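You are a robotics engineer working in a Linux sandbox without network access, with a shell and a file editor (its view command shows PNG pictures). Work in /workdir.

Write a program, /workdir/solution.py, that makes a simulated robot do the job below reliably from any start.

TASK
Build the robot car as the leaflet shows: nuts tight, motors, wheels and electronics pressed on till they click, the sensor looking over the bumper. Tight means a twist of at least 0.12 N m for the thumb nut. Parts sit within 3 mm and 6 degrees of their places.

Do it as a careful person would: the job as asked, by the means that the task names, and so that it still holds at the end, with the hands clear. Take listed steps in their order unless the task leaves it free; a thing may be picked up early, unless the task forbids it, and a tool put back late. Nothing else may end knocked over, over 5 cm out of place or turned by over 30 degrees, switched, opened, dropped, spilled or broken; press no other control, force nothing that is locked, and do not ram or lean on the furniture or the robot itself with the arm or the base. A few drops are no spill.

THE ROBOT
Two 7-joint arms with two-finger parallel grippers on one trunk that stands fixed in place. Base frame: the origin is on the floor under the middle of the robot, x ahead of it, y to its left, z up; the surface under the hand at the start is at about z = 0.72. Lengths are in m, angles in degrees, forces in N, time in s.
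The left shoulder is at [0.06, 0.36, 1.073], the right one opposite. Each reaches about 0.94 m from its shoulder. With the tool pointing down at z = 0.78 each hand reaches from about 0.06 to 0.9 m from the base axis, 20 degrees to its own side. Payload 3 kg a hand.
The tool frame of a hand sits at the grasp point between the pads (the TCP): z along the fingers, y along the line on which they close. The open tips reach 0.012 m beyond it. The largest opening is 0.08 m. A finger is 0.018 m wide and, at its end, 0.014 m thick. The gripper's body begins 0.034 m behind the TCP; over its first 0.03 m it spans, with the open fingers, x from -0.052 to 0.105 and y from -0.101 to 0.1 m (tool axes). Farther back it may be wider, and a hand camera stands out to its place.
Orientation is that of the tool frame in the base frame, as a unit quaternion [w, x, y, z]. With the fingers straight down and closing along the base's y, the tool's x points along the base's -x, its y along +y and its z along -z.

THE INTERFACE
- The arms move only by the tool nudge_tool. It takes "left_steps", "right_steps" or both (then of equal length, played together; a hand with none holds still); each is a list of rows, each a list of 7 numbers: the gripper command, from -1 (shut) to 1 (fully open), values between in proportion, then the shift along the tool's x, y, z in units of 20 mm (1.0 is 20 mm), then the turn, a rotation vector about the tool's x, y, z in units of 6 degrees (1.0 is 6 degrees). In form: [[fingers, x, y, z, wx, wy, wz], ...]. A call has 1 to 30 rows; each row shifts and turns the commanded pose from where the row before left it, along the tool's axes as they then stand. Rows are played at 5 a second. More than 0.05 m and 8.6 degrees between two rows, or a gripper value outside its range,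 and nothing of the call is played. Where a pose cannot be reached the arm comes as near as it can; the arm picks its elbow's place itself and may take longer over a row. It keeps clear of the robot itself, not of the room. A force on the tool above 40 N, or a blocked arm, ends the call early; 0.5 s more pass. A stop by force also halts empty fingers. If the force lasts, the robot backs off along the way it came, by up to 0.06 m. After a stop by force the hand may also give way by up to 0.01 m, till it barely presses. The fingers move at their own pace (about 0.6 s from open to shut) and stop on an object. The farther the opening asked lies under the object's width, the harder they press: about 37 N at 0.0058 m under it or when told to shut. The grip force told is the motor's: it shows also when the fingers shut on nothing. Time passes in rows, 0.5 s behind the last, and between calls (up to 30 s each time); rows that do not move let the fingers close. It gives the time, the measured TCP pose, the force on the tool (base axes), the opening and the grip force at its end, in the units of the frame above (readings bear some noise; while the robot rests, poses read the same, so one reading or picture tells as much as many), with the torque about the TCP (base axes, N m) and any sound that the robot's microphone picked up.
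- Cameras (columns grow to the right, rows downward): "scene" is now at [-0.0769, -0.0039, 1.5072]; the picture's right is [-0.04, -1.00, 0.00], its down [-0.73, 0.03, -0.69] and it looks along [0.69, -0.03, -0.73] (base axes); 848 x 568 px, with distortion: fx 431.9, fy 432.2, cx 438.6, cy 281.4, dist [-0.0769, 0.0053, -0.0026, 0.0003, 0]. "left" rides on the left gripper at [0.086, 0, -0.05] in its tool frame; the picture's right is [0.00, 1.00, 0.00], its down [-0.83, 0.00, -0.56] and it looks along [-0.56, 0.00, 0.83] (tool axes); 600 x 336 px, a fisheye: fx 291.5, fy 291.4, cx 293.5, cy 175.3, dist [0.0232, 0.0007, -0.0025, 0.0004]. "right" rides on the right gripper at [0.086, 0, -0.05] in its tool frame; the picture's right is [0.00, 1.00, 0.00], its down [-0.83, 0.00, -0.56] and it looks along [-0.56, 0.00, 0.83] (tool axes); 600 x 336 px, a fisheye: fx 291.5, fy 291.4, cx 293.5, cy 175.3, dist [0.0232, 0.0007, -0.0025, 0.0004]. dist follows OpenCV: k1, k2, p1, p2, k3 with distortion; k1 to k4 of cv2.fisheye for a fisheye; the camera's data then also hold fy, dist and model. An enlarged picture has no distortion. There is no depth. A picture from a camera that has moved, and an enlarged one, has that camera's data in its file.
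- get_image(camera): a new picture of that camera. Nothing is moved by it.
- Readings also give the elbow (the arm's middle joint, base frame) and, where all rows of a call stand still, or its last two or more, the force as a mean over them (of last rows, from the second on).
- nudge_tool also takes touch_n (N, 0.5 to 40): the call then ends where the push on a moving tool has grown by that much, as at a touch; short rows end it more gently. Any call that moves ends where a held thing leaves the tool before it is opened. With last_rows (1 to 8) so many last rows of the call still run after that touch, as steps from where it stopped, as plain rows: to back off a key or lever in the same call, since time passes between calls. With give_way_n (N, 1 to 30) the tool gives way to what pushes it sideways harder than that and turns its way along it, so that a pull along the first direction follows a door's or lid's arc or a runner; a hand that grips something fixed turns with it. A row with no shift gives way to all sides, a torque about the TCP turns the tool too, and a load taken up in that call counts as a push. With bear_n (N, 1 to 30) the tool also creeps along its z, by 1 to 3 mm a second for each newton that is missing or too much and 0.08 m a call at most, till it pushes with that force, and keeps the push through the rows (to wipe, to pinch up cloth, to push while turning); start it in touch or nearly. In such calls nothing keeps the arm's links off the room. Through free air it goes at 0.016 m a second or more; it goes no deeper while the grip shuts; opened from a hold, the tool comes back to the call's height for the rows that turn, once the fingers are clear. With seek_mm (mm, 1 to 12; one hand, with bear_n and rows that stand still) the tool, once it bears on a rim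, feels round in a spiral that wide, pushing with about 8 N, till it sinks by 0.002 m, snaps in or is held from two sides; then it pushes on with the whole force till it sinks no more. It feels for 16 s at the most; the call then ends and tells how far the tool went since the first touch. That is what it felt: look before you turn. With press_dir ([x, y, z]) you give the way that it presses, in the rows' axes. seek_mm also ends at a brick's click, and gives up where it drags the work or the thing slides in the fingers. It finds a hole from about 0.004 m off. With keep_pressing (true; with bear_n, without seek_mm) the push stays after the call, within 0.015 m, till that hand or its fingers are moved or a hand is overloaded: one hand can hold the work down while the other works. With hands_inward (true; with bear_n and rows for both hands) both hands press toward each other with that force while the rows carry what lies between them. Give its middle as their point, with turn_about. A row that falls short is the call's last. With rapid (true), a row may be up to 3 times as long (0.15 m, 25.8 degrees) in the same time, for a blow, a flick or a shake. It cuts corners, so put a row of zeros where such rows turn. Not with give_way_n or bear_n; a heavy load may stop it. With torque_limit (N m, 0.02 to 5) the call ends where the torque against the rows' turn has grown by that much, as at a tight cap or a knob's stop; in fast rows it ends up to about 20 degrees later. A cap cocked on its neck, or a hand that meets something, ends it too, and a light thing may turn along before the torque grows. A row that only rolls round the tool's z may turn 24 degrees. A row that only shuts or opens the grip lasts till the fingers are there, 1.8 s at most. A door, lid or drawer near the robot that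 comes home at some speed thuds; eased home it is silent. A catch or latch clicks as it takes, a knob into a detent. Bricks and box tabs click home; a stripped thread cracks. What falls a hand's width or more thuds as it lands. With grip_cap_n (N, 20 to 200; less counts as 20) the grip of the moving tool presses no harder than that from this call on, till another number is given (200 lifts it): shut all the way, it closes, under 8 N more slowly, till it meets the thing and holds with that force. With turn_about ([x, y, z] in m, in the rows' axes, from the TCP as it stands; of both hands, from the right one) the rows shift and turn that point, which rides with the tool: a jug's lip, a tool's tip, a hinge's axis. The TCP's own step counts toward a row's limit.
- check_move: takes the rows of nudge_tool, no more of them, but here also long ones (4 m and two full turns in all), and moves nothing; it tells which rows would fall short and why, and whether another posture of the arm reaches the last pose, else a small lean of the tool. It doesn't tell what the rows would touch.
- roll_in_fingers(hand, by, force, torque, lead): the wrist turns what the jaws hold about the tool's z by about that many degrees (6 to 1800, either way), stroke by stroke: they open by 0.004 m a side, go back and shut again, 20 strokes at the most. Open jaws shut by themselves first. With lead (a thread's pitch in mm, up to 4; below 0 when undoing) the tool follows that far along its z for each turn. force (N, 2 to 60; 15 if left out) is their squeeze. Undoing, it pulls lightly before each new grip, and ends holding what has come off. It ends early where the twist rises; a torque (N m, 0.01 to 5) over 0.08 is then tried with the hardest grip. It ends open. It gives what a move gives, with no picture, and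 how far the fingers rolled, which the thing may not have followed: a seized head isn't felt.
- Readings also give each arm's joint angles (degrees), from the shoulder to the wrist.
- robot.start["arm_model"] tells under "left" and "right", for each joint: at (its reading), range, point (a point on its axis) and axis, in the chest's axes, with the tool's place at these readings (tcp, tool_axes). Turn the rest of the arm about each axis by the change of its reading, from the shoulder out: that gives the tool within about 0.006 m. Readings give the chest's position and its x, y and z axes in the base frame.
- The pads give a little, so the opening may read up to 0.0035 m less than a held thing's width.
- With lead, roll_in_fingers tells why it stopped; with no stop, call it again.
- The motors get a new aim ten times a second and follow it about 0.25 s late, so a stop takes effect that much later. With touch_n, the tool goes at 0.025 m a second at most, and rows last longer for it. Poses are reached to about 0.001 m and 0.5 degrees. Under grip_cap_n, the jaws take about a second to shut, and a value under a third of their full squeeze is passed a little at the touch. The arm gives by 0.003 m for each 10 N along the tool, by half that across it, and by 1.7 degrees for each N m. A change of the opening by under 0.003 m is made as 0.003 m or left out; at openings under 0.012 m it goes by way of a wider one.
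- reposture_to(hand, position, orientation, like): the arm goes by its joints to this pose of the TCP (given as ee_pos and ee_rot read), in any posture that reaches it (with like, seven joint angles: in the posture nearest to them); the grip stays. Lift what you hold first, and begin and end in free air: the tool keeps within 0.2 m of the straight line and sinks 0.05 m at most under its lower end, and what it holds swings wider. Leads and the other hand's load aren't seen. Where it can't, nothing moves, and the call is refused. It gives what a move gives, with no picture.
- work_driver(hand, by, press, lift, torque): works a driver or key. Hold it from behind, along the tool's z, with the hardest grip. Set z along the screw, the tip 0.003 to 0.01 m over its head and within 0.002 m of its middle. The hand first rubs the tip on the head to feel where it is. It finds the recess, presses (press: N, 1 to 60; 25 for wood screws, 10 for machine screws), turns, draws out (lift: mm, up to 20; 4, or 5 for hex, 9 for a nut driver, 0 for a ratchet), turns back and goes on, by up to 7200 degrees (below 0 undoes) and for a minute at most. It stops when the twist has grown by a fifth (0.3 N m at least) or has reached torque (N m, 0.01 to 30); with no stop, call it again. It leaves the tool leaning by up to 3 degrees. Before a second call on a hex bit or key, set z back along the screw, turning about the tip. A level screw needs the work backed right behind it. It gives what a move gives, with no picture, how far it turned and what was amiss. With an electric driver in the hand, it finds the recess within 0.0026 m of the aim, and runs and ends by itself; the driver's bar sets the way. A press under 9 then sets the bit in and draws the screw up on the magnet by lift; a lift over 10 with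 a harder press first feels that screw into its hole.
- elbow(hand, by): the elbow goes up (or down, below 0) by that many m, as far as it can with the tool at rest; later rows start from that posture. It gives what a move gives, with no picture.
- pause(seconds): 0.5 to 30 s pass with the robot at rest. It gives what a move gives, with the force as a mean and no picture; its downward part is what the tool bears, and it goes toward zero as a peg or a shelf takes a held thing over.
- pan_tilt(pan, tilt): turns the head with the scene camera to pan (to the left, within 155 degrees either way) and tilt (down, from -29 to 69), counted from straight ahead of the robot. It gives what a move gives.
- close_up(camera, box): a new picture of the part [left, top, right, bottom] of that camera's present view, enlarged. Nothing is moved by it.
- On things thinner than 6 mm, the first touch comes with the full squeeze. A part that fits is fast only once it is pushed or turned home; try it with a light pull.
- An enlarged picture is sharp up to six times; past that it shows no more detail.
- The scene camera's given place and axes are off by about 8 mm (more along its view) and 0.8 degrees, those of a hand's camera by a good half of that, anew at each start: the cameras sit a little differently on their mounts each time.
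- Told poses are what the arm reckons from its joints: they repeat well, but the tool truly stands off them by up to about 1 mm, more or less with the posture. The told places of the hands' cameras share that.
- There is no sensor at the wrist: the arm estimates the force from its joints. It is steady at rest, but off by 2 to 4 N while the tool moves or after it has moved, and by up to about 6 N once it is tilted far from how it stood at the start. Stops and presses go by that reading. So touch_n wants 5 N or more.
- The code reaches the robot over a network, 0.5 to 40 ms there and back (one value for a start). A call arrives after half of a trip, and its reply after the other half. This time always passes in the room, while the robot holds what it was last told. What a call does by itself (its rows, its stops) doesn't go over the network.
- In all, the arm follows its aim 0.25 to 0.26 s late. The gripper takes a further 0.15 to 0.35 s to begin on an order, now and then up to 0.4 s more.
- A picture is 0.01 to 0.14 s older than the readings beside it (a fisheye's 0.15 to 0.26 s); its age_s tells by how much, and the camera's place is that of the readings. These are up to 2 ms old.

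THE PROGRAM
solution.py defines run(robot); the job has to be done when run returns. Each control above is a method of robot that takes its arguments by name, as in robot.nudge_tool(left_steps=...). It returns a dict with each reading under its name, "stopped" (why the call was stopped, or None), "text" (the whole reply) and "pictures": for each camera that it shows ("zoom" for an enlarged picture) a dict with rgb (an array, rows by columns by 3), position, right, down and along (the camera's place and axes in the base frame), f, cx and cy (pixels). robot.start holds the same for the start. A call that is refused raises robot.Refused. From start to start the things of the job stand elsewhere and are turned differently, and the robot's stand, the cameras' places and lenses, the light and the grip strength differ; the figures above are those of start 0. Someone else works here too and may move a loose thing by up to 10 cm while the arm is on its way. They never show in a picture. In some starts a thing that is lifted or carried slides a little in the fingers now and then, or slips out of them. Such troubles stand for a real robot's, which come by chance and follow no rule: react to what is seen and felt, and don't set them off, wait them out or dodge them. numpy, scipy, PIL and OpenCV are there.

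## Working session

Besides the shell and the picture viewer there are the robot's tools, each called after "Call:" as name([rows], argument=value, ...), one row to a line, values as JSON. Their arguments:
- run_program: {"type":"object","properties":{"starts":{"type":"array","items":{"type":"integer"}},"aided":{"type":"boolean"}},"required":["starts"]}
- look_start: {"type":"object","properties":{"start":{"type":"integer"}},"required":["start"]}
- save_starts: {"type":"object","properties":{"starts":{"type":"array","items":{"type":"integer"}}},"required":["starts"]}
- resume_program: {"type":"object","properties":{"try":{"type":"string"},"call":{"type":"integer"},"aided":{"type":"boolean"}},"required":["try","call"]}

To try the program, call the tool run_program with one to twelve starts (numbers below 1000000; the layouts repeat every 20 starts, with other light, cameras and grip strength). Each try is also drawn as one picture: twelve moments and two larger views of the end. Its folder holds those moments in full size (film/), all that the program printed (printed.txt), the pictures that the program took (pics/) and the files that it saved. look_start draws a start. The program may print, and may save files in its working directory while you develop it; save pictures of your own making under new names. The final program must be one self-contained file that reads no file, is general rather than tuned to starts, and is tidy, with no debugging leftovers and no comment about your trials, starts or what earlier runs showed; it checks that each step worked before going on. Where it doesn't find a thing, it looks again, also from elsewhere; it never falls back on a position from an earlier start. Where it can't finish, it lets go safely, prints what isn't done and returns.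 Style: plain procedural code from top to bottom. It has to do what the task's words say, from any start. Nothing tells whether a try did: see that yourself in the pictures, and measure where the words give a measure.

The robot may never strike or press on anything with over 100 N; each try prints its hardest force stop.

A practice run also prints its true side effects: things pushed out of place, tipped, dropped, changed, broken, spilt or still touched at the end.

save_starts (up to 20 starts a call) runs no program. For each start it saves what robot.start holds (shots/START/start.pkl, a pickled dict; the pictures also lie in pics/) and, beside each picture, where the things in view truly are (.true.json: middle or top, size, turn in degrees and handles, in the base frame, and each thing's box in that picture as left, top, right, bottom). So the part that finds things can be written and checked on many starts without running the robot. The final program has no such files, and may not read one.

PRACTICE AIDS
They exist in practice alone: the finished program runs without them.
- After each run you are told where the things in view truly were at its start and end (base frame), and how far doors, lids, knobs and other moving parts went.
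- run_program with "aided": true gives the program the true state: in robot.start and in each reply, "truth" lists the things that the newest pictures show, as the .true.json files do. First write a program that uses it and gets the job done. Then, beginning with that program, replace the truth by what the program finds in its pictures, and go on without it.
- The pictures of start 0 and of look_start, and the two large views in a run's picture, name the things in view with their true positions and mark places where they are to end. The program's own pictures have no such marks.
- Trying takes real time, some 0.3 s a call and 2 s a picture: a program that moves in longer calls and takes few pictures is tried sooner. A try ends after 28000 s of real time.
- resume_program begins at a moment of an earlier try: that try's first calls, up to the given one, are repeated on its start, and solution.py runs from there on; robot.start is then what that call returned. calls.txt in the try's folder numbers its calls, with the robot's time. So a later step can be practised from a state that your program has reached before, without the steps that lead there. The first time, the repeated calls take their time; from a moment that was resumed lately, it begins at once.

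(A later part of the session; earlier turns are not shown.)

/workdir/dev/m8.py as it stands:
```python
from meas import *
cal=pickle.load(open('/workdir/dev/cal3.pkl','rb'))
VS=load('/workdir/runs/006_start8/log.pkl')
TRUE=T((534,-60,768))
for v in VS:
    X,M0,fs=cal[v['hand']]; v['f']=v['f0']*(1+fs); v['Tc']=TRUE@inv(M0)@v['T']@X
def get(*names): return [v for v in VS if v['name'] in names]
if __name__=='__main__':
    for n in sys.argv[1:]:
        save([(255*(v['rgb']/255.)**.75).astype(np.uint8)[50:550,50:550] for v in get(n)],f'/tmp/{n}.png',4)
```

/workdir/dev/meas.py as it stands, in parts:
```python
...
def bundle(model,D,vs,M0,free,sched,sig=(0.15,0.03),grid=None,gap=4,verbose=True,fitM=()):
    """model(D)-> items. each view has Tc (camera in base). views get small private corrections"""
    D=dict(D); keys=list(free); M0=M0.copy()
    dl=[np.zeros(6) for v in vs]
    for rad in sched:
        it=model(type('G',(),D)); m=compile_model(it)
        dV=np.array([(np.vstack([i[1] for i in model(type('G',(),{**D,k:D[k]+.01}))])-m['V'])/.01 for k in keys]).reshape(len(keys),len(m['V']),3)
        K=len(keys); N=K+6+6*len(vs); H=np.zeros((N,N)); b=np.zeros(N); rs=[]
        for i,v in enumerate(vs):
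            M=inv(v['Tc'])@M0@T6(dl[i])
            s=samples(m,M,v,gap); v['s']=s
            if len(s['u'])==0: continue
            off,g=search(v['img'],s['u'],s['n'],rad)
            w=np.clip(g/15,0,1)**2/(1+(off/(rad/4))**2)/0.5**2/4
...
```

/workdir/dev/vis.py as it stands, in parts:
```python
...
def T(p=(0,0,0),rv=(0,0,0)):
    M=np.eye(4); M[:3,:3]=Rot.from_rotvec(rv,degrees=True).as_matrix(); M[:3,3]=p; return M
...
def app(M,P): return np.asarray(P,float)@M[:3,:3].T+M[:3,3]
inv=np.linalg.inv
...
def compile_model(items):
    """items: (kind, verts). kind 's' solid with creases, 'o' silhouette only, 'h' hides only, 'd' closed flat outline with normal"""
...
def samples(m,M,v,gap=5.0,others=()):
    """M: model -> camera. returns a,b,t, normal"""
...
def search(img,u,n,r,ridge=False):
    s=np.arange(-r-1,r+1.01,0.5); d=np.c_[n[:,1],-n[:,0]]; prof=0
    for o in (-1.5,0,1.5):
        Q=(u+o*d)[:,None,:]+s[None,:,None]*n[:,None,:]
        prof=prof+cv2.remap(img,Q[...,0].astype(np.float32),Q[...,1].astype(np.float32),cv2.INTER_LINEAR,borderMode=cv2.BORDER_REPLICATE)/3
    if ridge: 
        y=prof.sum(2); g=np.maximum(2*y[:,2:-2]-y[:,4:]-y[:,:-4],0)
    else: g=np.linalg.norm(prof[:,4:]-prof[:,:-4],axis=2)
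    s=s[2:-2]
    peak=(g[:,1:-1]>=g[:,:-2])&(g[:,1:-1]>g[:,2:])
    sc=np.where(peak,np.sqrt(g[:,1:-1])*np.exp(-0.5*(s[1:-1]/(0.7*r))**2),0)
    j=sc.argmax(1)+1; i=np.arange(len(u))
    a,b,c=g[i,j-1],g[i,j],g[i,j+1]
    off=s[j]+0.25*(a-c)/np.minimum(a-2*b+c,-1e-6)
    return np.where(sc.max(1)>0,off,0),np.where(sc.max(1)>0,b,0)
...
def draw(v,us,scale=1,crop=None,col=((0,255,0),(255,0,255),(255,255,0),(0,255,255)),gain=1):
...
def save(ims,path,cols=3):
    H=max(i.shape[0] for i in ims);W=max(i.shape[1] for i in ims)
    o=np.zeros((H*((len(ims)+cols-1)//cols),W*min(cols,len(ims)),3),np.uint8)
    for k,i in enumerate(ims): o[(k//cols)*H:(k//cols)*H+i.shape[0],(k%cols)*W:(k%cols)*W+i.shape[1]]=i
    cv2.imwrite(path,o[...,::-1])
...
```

View /tmp/a.png

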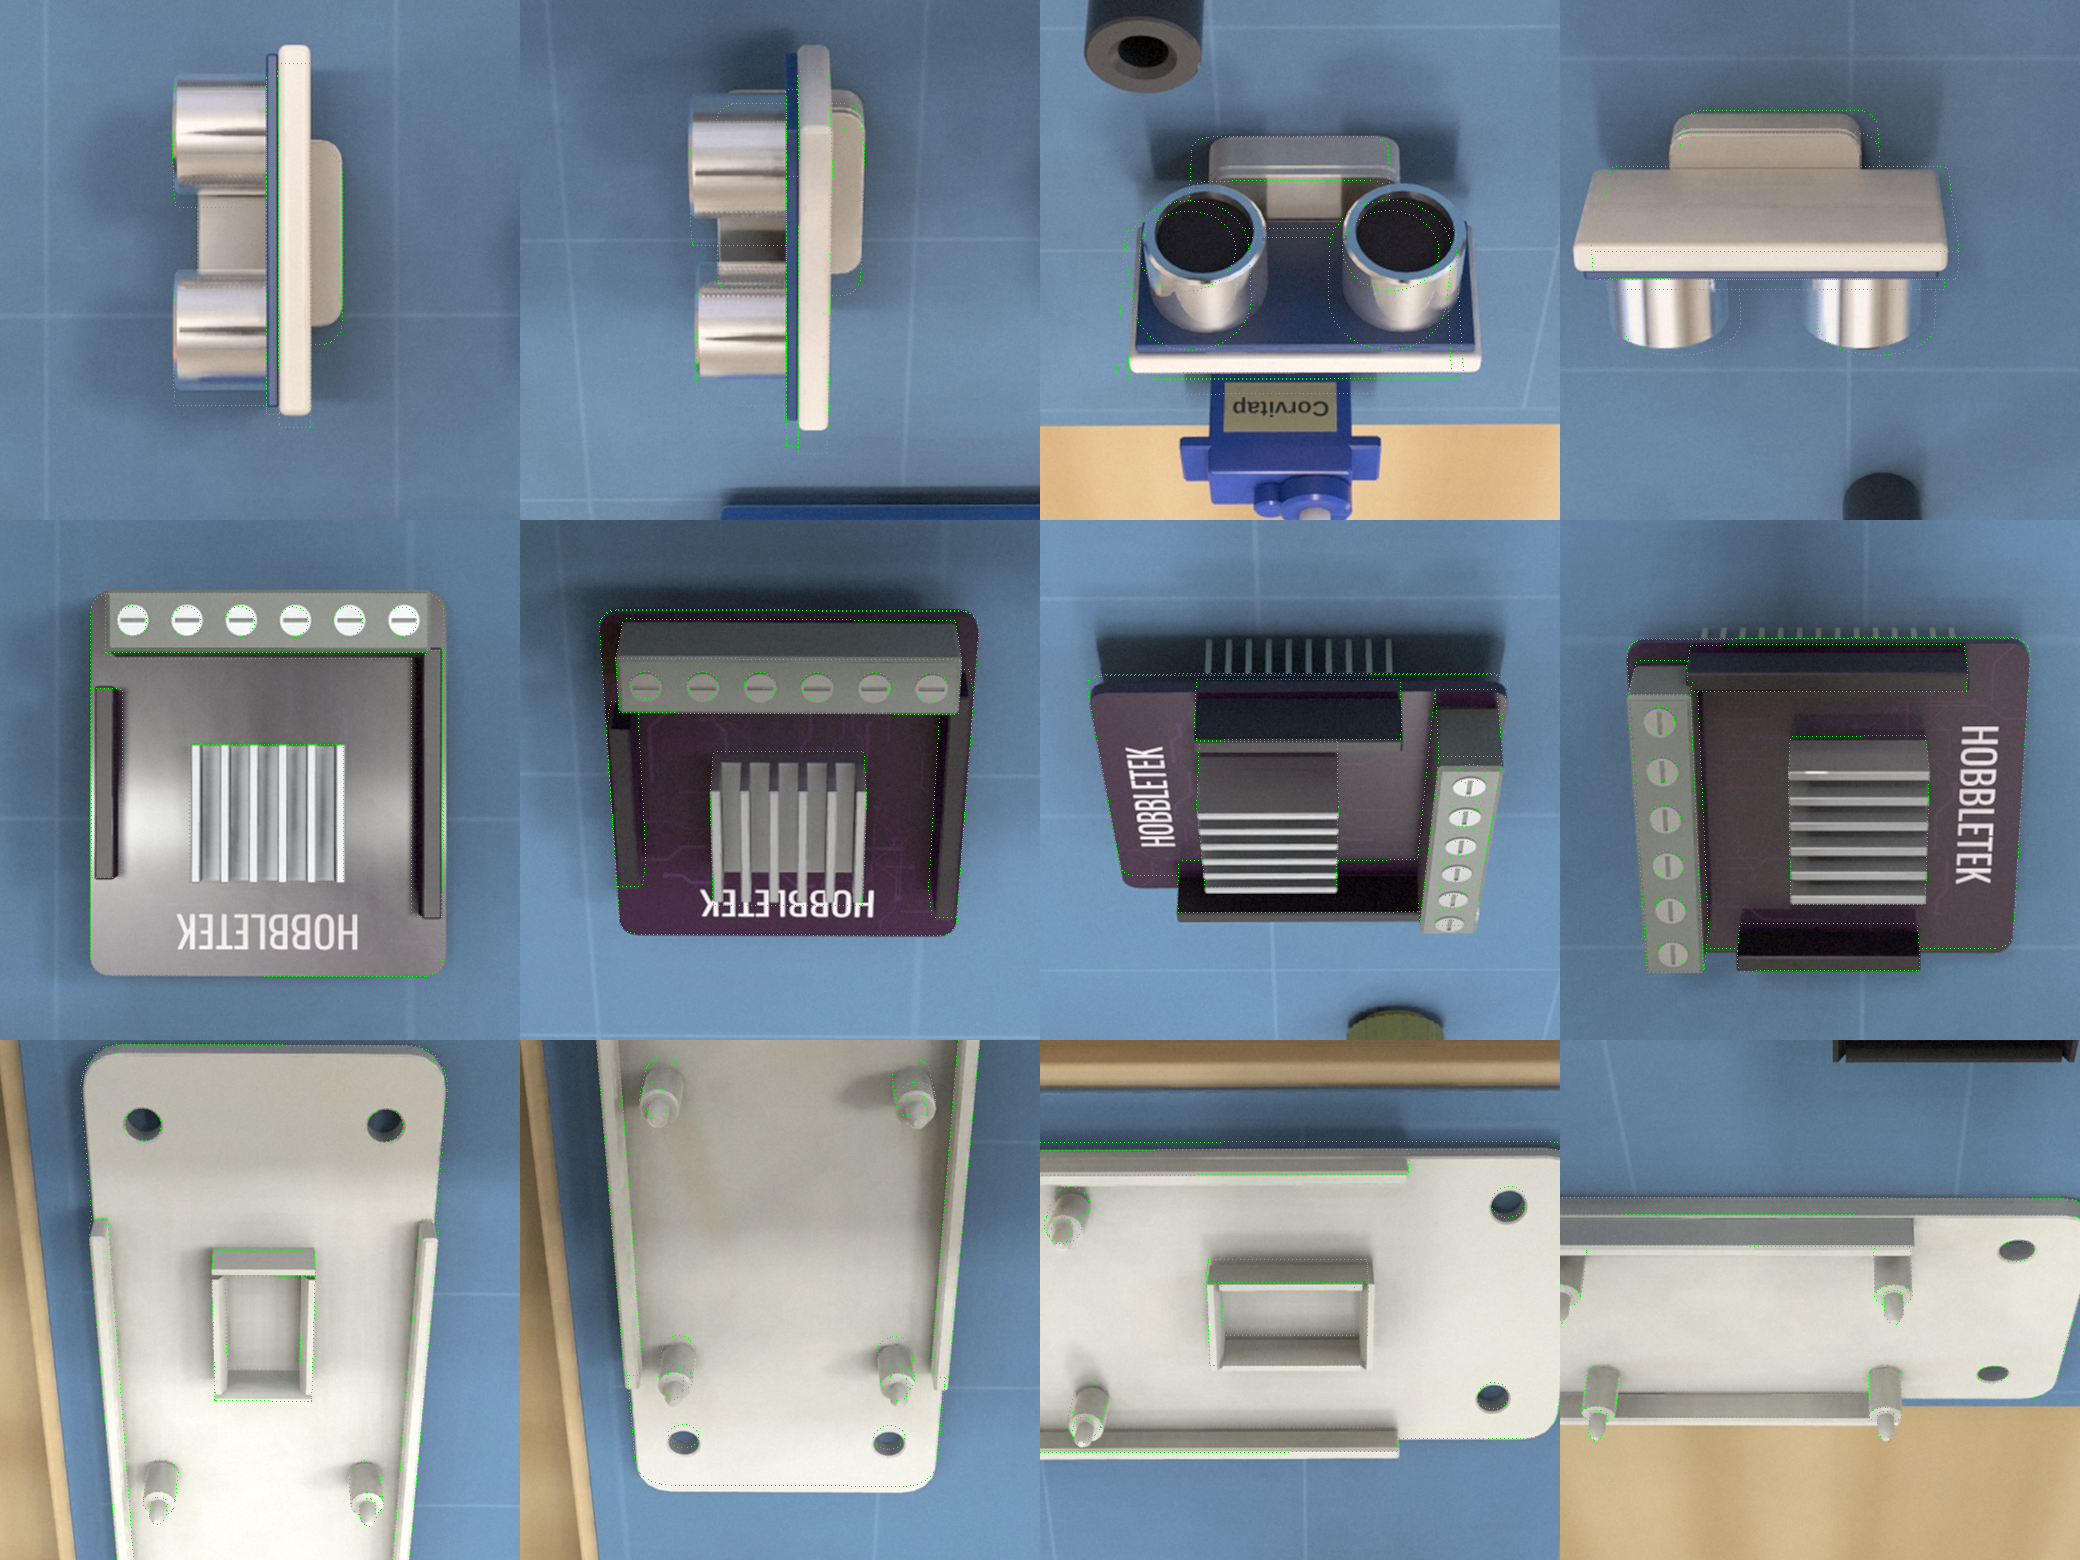

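```bash
cd /workdir/dev; python3 - <<'EOF'
s=open('vis.py').read()
s=s.replace("sc=np.where(peak,np.sqrt(g[:,1:-1])*np.exp(-0.5*(s[1:-1]/(0.7*r))**2),0)","sc=np.where(peak,g[:,1:-1]/(g[:,1:-1]+15)*np.exp(-0.5*(s[1:-1]/(1.0*r))**2),0)")
s+='''
def edge_maps(v):
    if 'maps' not in v:
        gx,gy=(cv2.Sobel(v['img'],cv2.CV_32F,*o,scale=0.25) for o in((1,0),(0,1)))
        xx,xy,yy=(cv2.GaussianBlur((a*b).sum(2),(0,0),0.8) for a,b in((gx,gx),(gx,gy),(gy,gy)))
        noise=np.sqrt(np.median(xx+yy)); maps=[]
        for k in range(12):
            c,s=np.cos(k*np.pi/12),np.sin(k*np.pi/12)
            along=np.maximum(c*c*xx+2*c*s*xy+s*s*yy,0); g=np.maximum(np.sqrt(along)-2*np.sqrt(np.maximum(xx+yy-along,0))-0.5*noise,0)
            maps.append(g/(g+2*noise+2))
        v['maps']=np.array(maps)
    return v['maps']
def shift_search(m,M,v,reach=30):
    """best picture shift in px"""
    s=samples(m,M,v,5); maps=edge_maps(v)
    k=np.round(np.arctan2(s['n'][:,1],s['n'][:,0])*12/np.pi).astype(int)%12
    P=np.pad(maps,((0,0),(reach,reach),(reach,reach))); u=np.round(s['u']).astype(int); acc=0
    for kk,(x,y) in zip(k,u): acc=acc+P[kk,y:y+2*reach+1,x:x+2*reach+1]
    j=np.unravel_index(acc.argmax(),acc.shape)
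    return np.array([j[1]-reach,j[0]-reach]),acc.max()/len(u)
'''
open('vis.py','w').write(s)
s=open('meas.py').read()
s=s.replace("    for rad in sched:\n        it=model(type","""    m=compile_model(model(type('G',(),D))); A=[];B=[];sh=[]
    for v in vs:
        M=inv(v['Tc'])@M0; d,sc=shift_search(m,M,v); z=app(M,m['V'].mean(0))[2]
        sh.append(M[:3,:3].T@np.r_[d*z/v['f'],0]); A.append(M[:2,:3]); B.append(d*z/v['f'])
    c=np.linalg.lstsq(np.vstack(A),np.concatenate(B),rcond=None)[0]; M0=M0@T(c)
    for i,v in enumerate(vs): dl[i][:3]=A[i].T@(B[i]-A[i]@c)
    for rad in sched:
        it=model(type""")
open('meas.py','w').write(s)
EOF
cat > refit.py <<'EOF'
from fitparts import *
def ref(n,p,upd,fixed=(),views=(0,1,3,5),sched=(8,8,6,6,5,5,4,4,3,3,2,2),names=None,rounds=2):
    f,D,nm,p0,fx,fm=P[n]; D={**D,**upd}; vs=[v for v in get(*(names or nm)) if not(n=='motor' and v['view']==(-90,-22,0))]
    print('==',n); M=T(p or p0)
    for r in range(rounds): D,M,dl=bundle(f,D,vs,M,[k for k in D if k not in list(fx)+list(fixed)],sched,fitM=set(fm)|{2},sig=(0.25,0.05),verbose=r==rounds-1)
    return [draw(v,[v['s']['u']],gain=1.3)[40:560,40:560] for v in [vs[i] for i in views]]
if __name__=='__main__':
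    ims=ref('sensor',(445,172,740),dict(L=23,y0=1.1,y1=5,z0=8,z1=31.5,pL=22,py=-.5,pz0=10,pz1=31,ez=20.5,ey=-12.4,bh=8))
    ims+=ref('shield',(402,-230,740),dict(L=26,z0=8.4,z1=10,h=15.6,t0=-25,t1=-17,sx=-21,th=19,k0=-5,k1=13,kh=19))
    ims+=ref('deck',(445,-328,740),dict(k0=0,k1=52,kh=12,ph=10,rh=9,rL=55,p0=-49,p1=-22,nh=17.3),names=['deckF','deckR'],views=(2,3,8,13))
    save(ims,'/tmp/a.png',4)
    ims=ref('chassis',None,dict(sh=38,st=28,mh=5.5,bh=5.5,mx0=14.5,mx1=81,bx1=-10.7,by=36.7),names=['chF','chR'],views=(1,4,5,12))
    ims+=ref('servo',(448.5,225,740),dict(l0=4,l1=13,h=22.5,sh=31.4))
    for n in('motor','wheel','battery','bumper','spacer','nut','board'):
        r=ref(n,None,{}); ims+=r[1:3] if n in('motor','wheel') else r[1:2] if n!='board' else []
    save(ims,'/tmp/b.png',4)
EOF
python3 refit.py
```

```text
bash:  1422 Killed                     python3 refit.py
```

View /tmp/b.png

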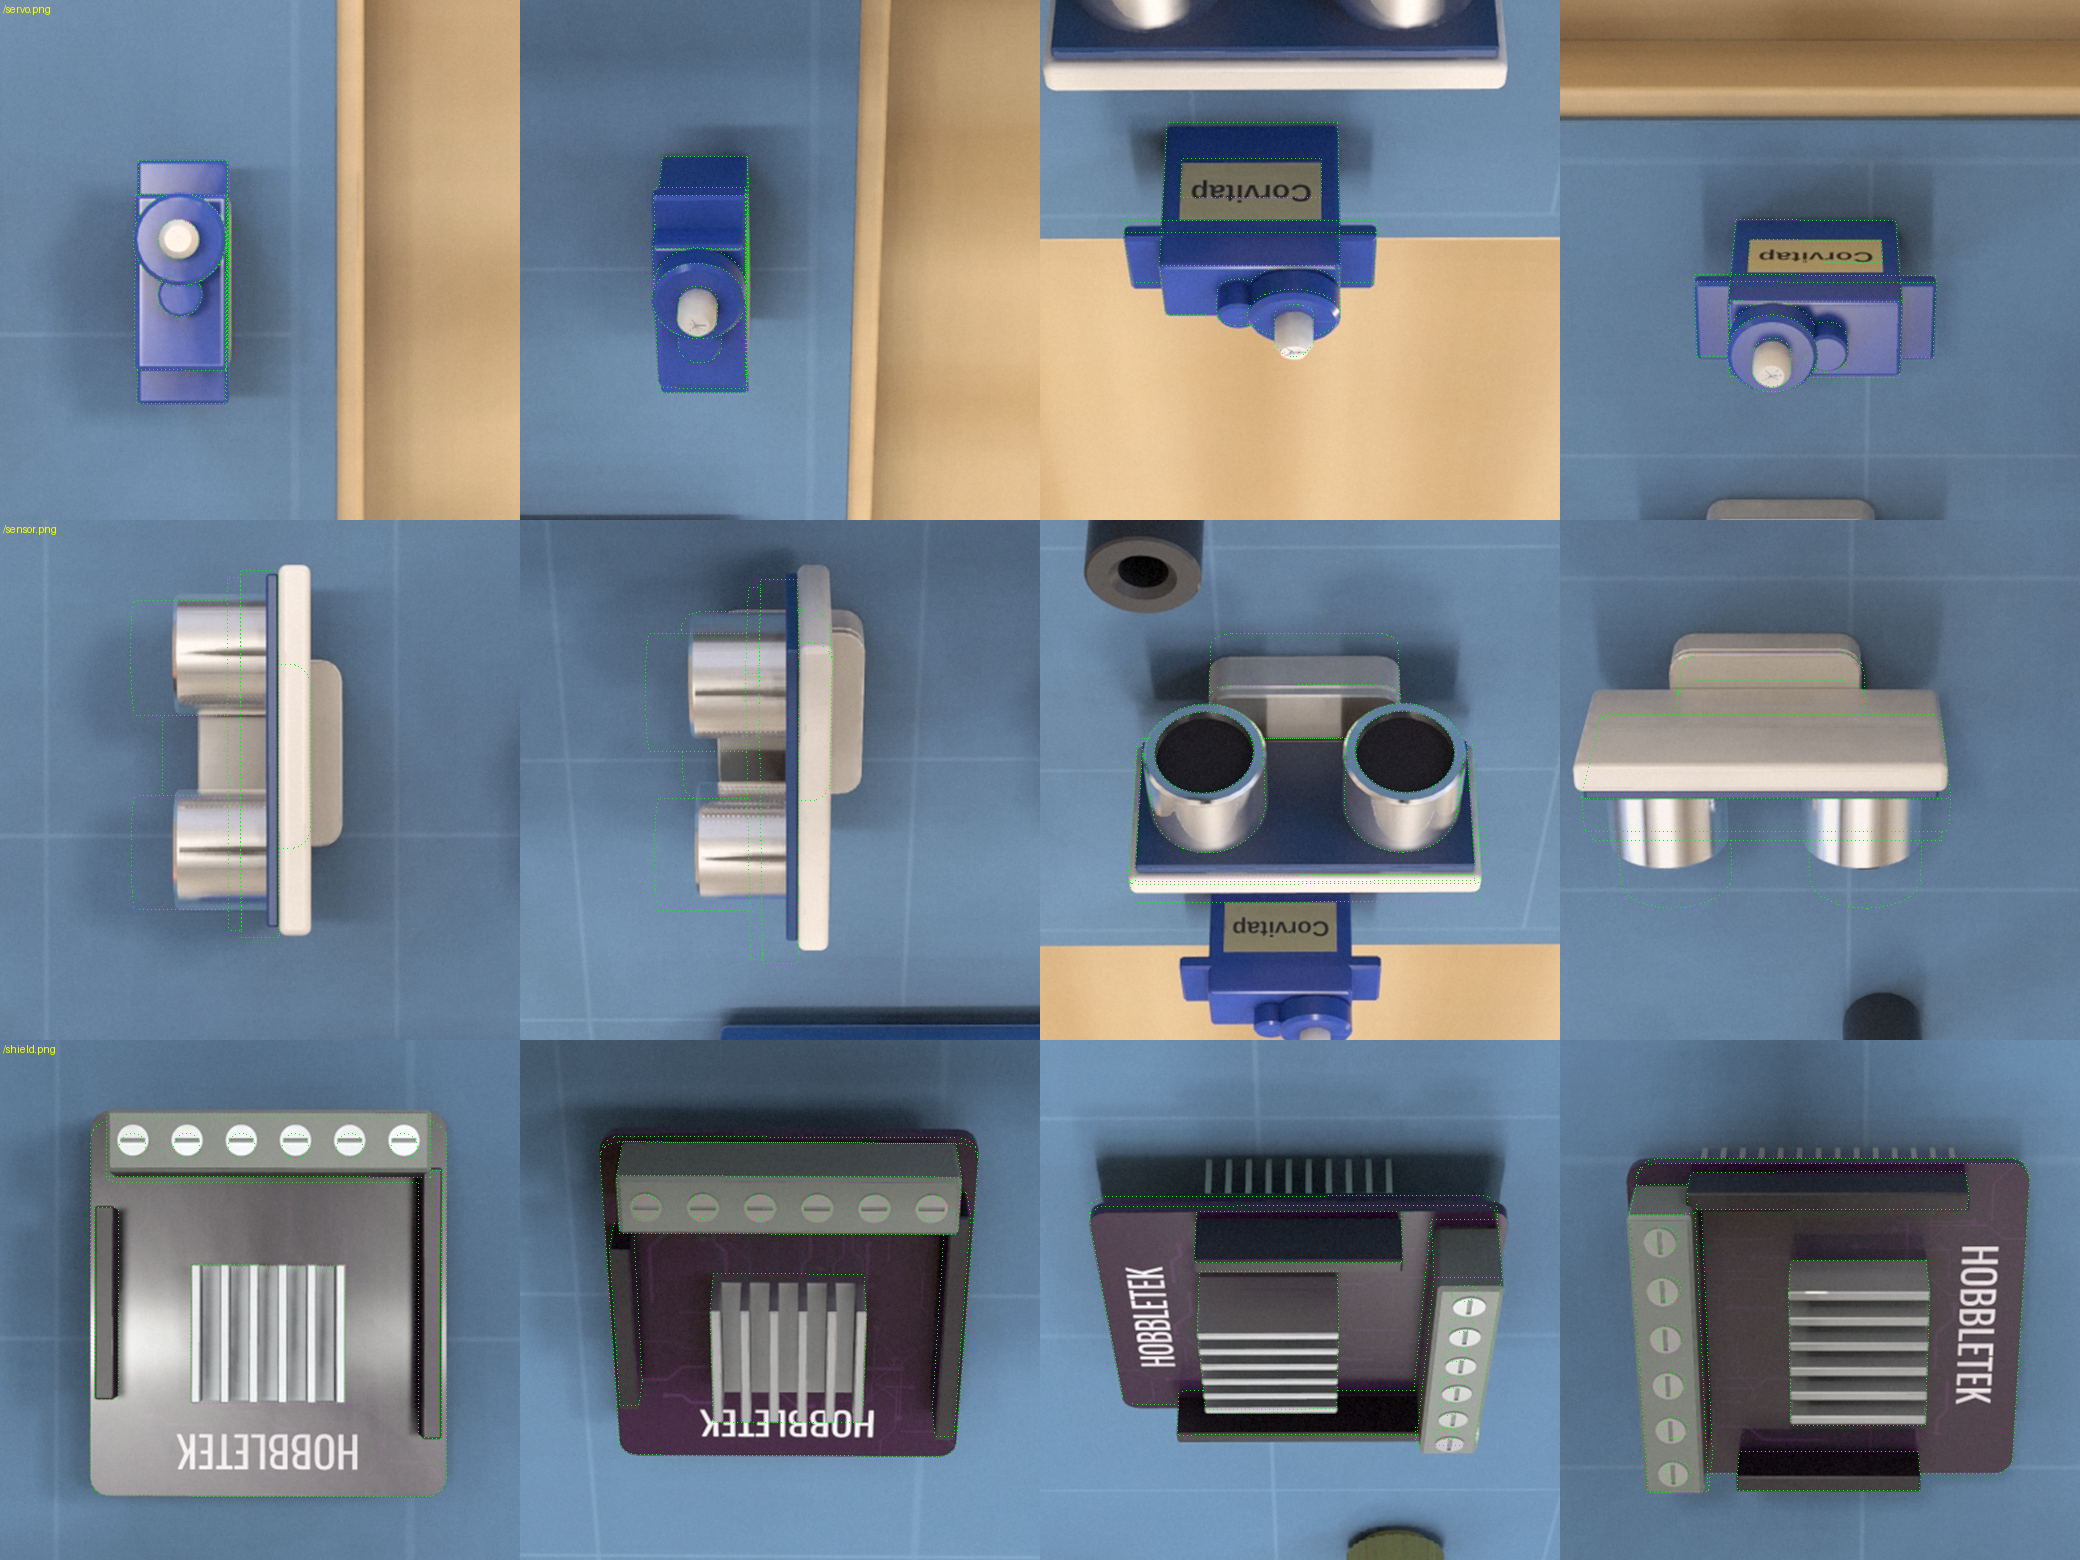

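```bash
cd /workdir/dev; sed -i 's|maps.append(g/(g+2\*noise+2))|maps.append((255*g/(g+2*noise+2)).astype(np.uint8))|; s|u=np.round(s\[.u.\]).astype(int); acc=0|u=np.round(s["u"]).astype(int); acc=np.zeros((2*reach+1,)*2,np.float32)|' vis.py; rm /tmp/a.png /tmp/b.png; python3 refit.py
```

```text
== sensor
rms 0.32 pose [444.62 171.98 739.     0.     0.     0.01] {'bL': 13.06, 'bw': 10.09, 'bh': 6.72, 'L': 23.4, 'y0': 1.0, 'y1': 4.98, 'z0': 8.3, 'z1': 30.17, 'pL': 22.42, 'py': -0.55, 'pz0': 8.73, 'pz1': 29.73, 'ex': 13.01, 'ez': 19.16, 'er': 8.01, 'ey': -12.54, 'ir': 6.41}
   view shifts [0.19 0.3  0.35]
== shield
rms 0.36 pose [ 401.88 -229.73  741.16    0.      0.     -0.01] {'L': 25.94, 'w': 23.96, 'z0': 8.21, 'z1': 9.86, 'a0': -17.72, 'a1': 17.7, 'b0': -12.62, 'b1': 12.65, 'ay0': 20.2, 'ay1': 22.69, 'h': 16.19, 't0': -24.94, 't1': -16.92, 'tw': 20.98, 'th': 18.94, 'k0': -4.97, 'k1': 12.95, 'kw': 10.02, 'kh': 18.67, 'sx': -20.88, 'sp': 6.98, 'sr': 1.86}
   view shifts [0.2  0.13 0.18]
== deck
rms 0.28 pose [ 444.96 -327.97  741.3     0.      0.     -0.  ] {'L': 84.03, 'w': 28.02, 't': 3.38, 'p0': -48.84, 'p1': -22.16, 'pw': 8.42, 'ph': 10.03, 'rL': 54.94, 'ry': 25.69, 'rh': 9.39, 'hx': 72.02, 'hy': 19.0, 'hr': 2.83, 'k0': -0.0, 'k1': 52.02, 'ky': 19.01, 'kr': 2.95, 'kh': 12.25, 'nr': 1.47, 'nh': 17.16}
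   view shifts [0.41 0.34 0.22]
== chassis
rms 0.35 pose [531.07 -59.69 768.74   0.     0.    -0.  ] {'L': 95.91, 'w': 49.95, 'r': 8.28, 'th': 3.51, 'px0': 24.05, 'px1': 60.01, 'py0': 30.49, 'py1': 45.5, 's1': -59.92, 's2': 35.98, 'sr': 2.69, 'sx0': -65.88, 'sx1': 77.94, 'sy': 18.97, 'sh': 37.21, 'st': 27.54, 'sc': 1.76, 'sR': 2.5, 'sR2': 1.42, 'pegx': -87.88, 'pegy': 31.97, 'pegh': 8.6, 'pegr': 2.43, 'mx0': 14.53, 'mx1': 80.94, 'my0': 26.18, 'my1': 49.87, 'mh': 5.6, 'bx0': -52.98, 'bx1': -10.64, 'by': 36.7, 'bh': 5.48}
   view shifts [0.23 0.33 0.32]
== servo
rms 0.41 pose [448.37 225.09 740.93   0.     0.    -0.2 ] {'L': 11.28, 'w': 5.91, 'h': 22.1, 'tL': 15.99, 't0': 15.06, 't1': 17.54, 'sx': -5.5, 'cr': 5.91, 'ch': 26.03, 'sr': 2.43, 'sh': 31.24, 'kx': 1.44, 'lx': 9.05, 'l0': 5.98, 'l1': 11.63}
   view shifts [0.3  0.12 0.29]
== motor
rms 0.33 pose [611.63 125.46 740.74   0.     0.    -0.02] {'x1': 5.89, 'x2': 17.63, 'x3': 30.75, 'w': 9.45, 'h': 22.21, 'r': 2.58, 'r2': 11.12, 'w2': 8.76, 'r3': 10.04, 'w3': 7.74, 'sx': -19.49, 'sz': 11.1, 'cr': 4.22, 'cy': 13.31, 'sr': 2.75, 'sy': 22.62, 'b0': -13.96, 'b1': -1.04, 'bz': 2.94}
   view shifts [0.13 0.2  0.24]
== wheel
rms 0.37 pose [610.92 207.95 773.5    0.     0.    -0.05] {'w': 12.75, 'r0': 28.78, 'r1': 31.15, 'R': 32.99, 'rim': 24.79, 'wi': 12.29, 'wo': 12.44, 'hr': 6.07, 'hy': 12.7}
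   view shifts [0.3  0.33 0.21]
== battery
rms 0.33 pose [521.62 195.05 739.96   0.     0.    -0.02] {'L': 33.91, 'w': 18.71, 'h': 19.31, 'e': 1.1, 'l0': -8.56, 'l1': 8.51, 'ly': 22.04}
   view shifts [0.26 0.17 0.2 ]
== bumper
rms 0.29 pose [376.48 164.93 740.3    0.     0.    -0.01] {'L': 45.85, 'w': 6.51, 'h': 13.6, 'r': 5.21, 'hx': -0.04, 'hy': 32.03, 'hr': 2.94}
   view shifts [0.29 0.18 0.42]
== spacer
rms 0.36 pose [431.96  69.8  740.49   0.     0.     0.  ] {'r': 6.17, 'h': 25.61, 'hr': 3.62}
   view shifts [0.15 0.2  0.14]
== nut
rms 0.49 pose [384.87  17.91 740.5    0.     0.     0.  ] {'r': 8.79, 'h': 10.49, 'hr': 2.58}
   view shifts [0.15 0.16 0.07]
== board
rms 0.34 pose [ 501.98 -229.95  748.04    0.      0.     -0.  ] {'L': 29.93, 'w': 23.92, 't': 1.56, 'a0': -19.32, 'a1': 19.32, 'b0': -14.24, 'b1': 14.26, 'ay0': 19.33, 'ay1': 23.75, 'h': 9.76, 'c0': -3.07, 'c1': 9.04, 'cw': 6.07, 'cz': 2.89, 'u0': 22.82, 'u1': 30.15, 'uw': 4.38, 'uz': 4.81, 'kx': 13.97, 'ky': -10.98, 'kz': 7.64, 'hx': 25.93, 'hy': 18.93, 'hr': 1.75}
   view shifts [0.19 0.17 0.14]
```

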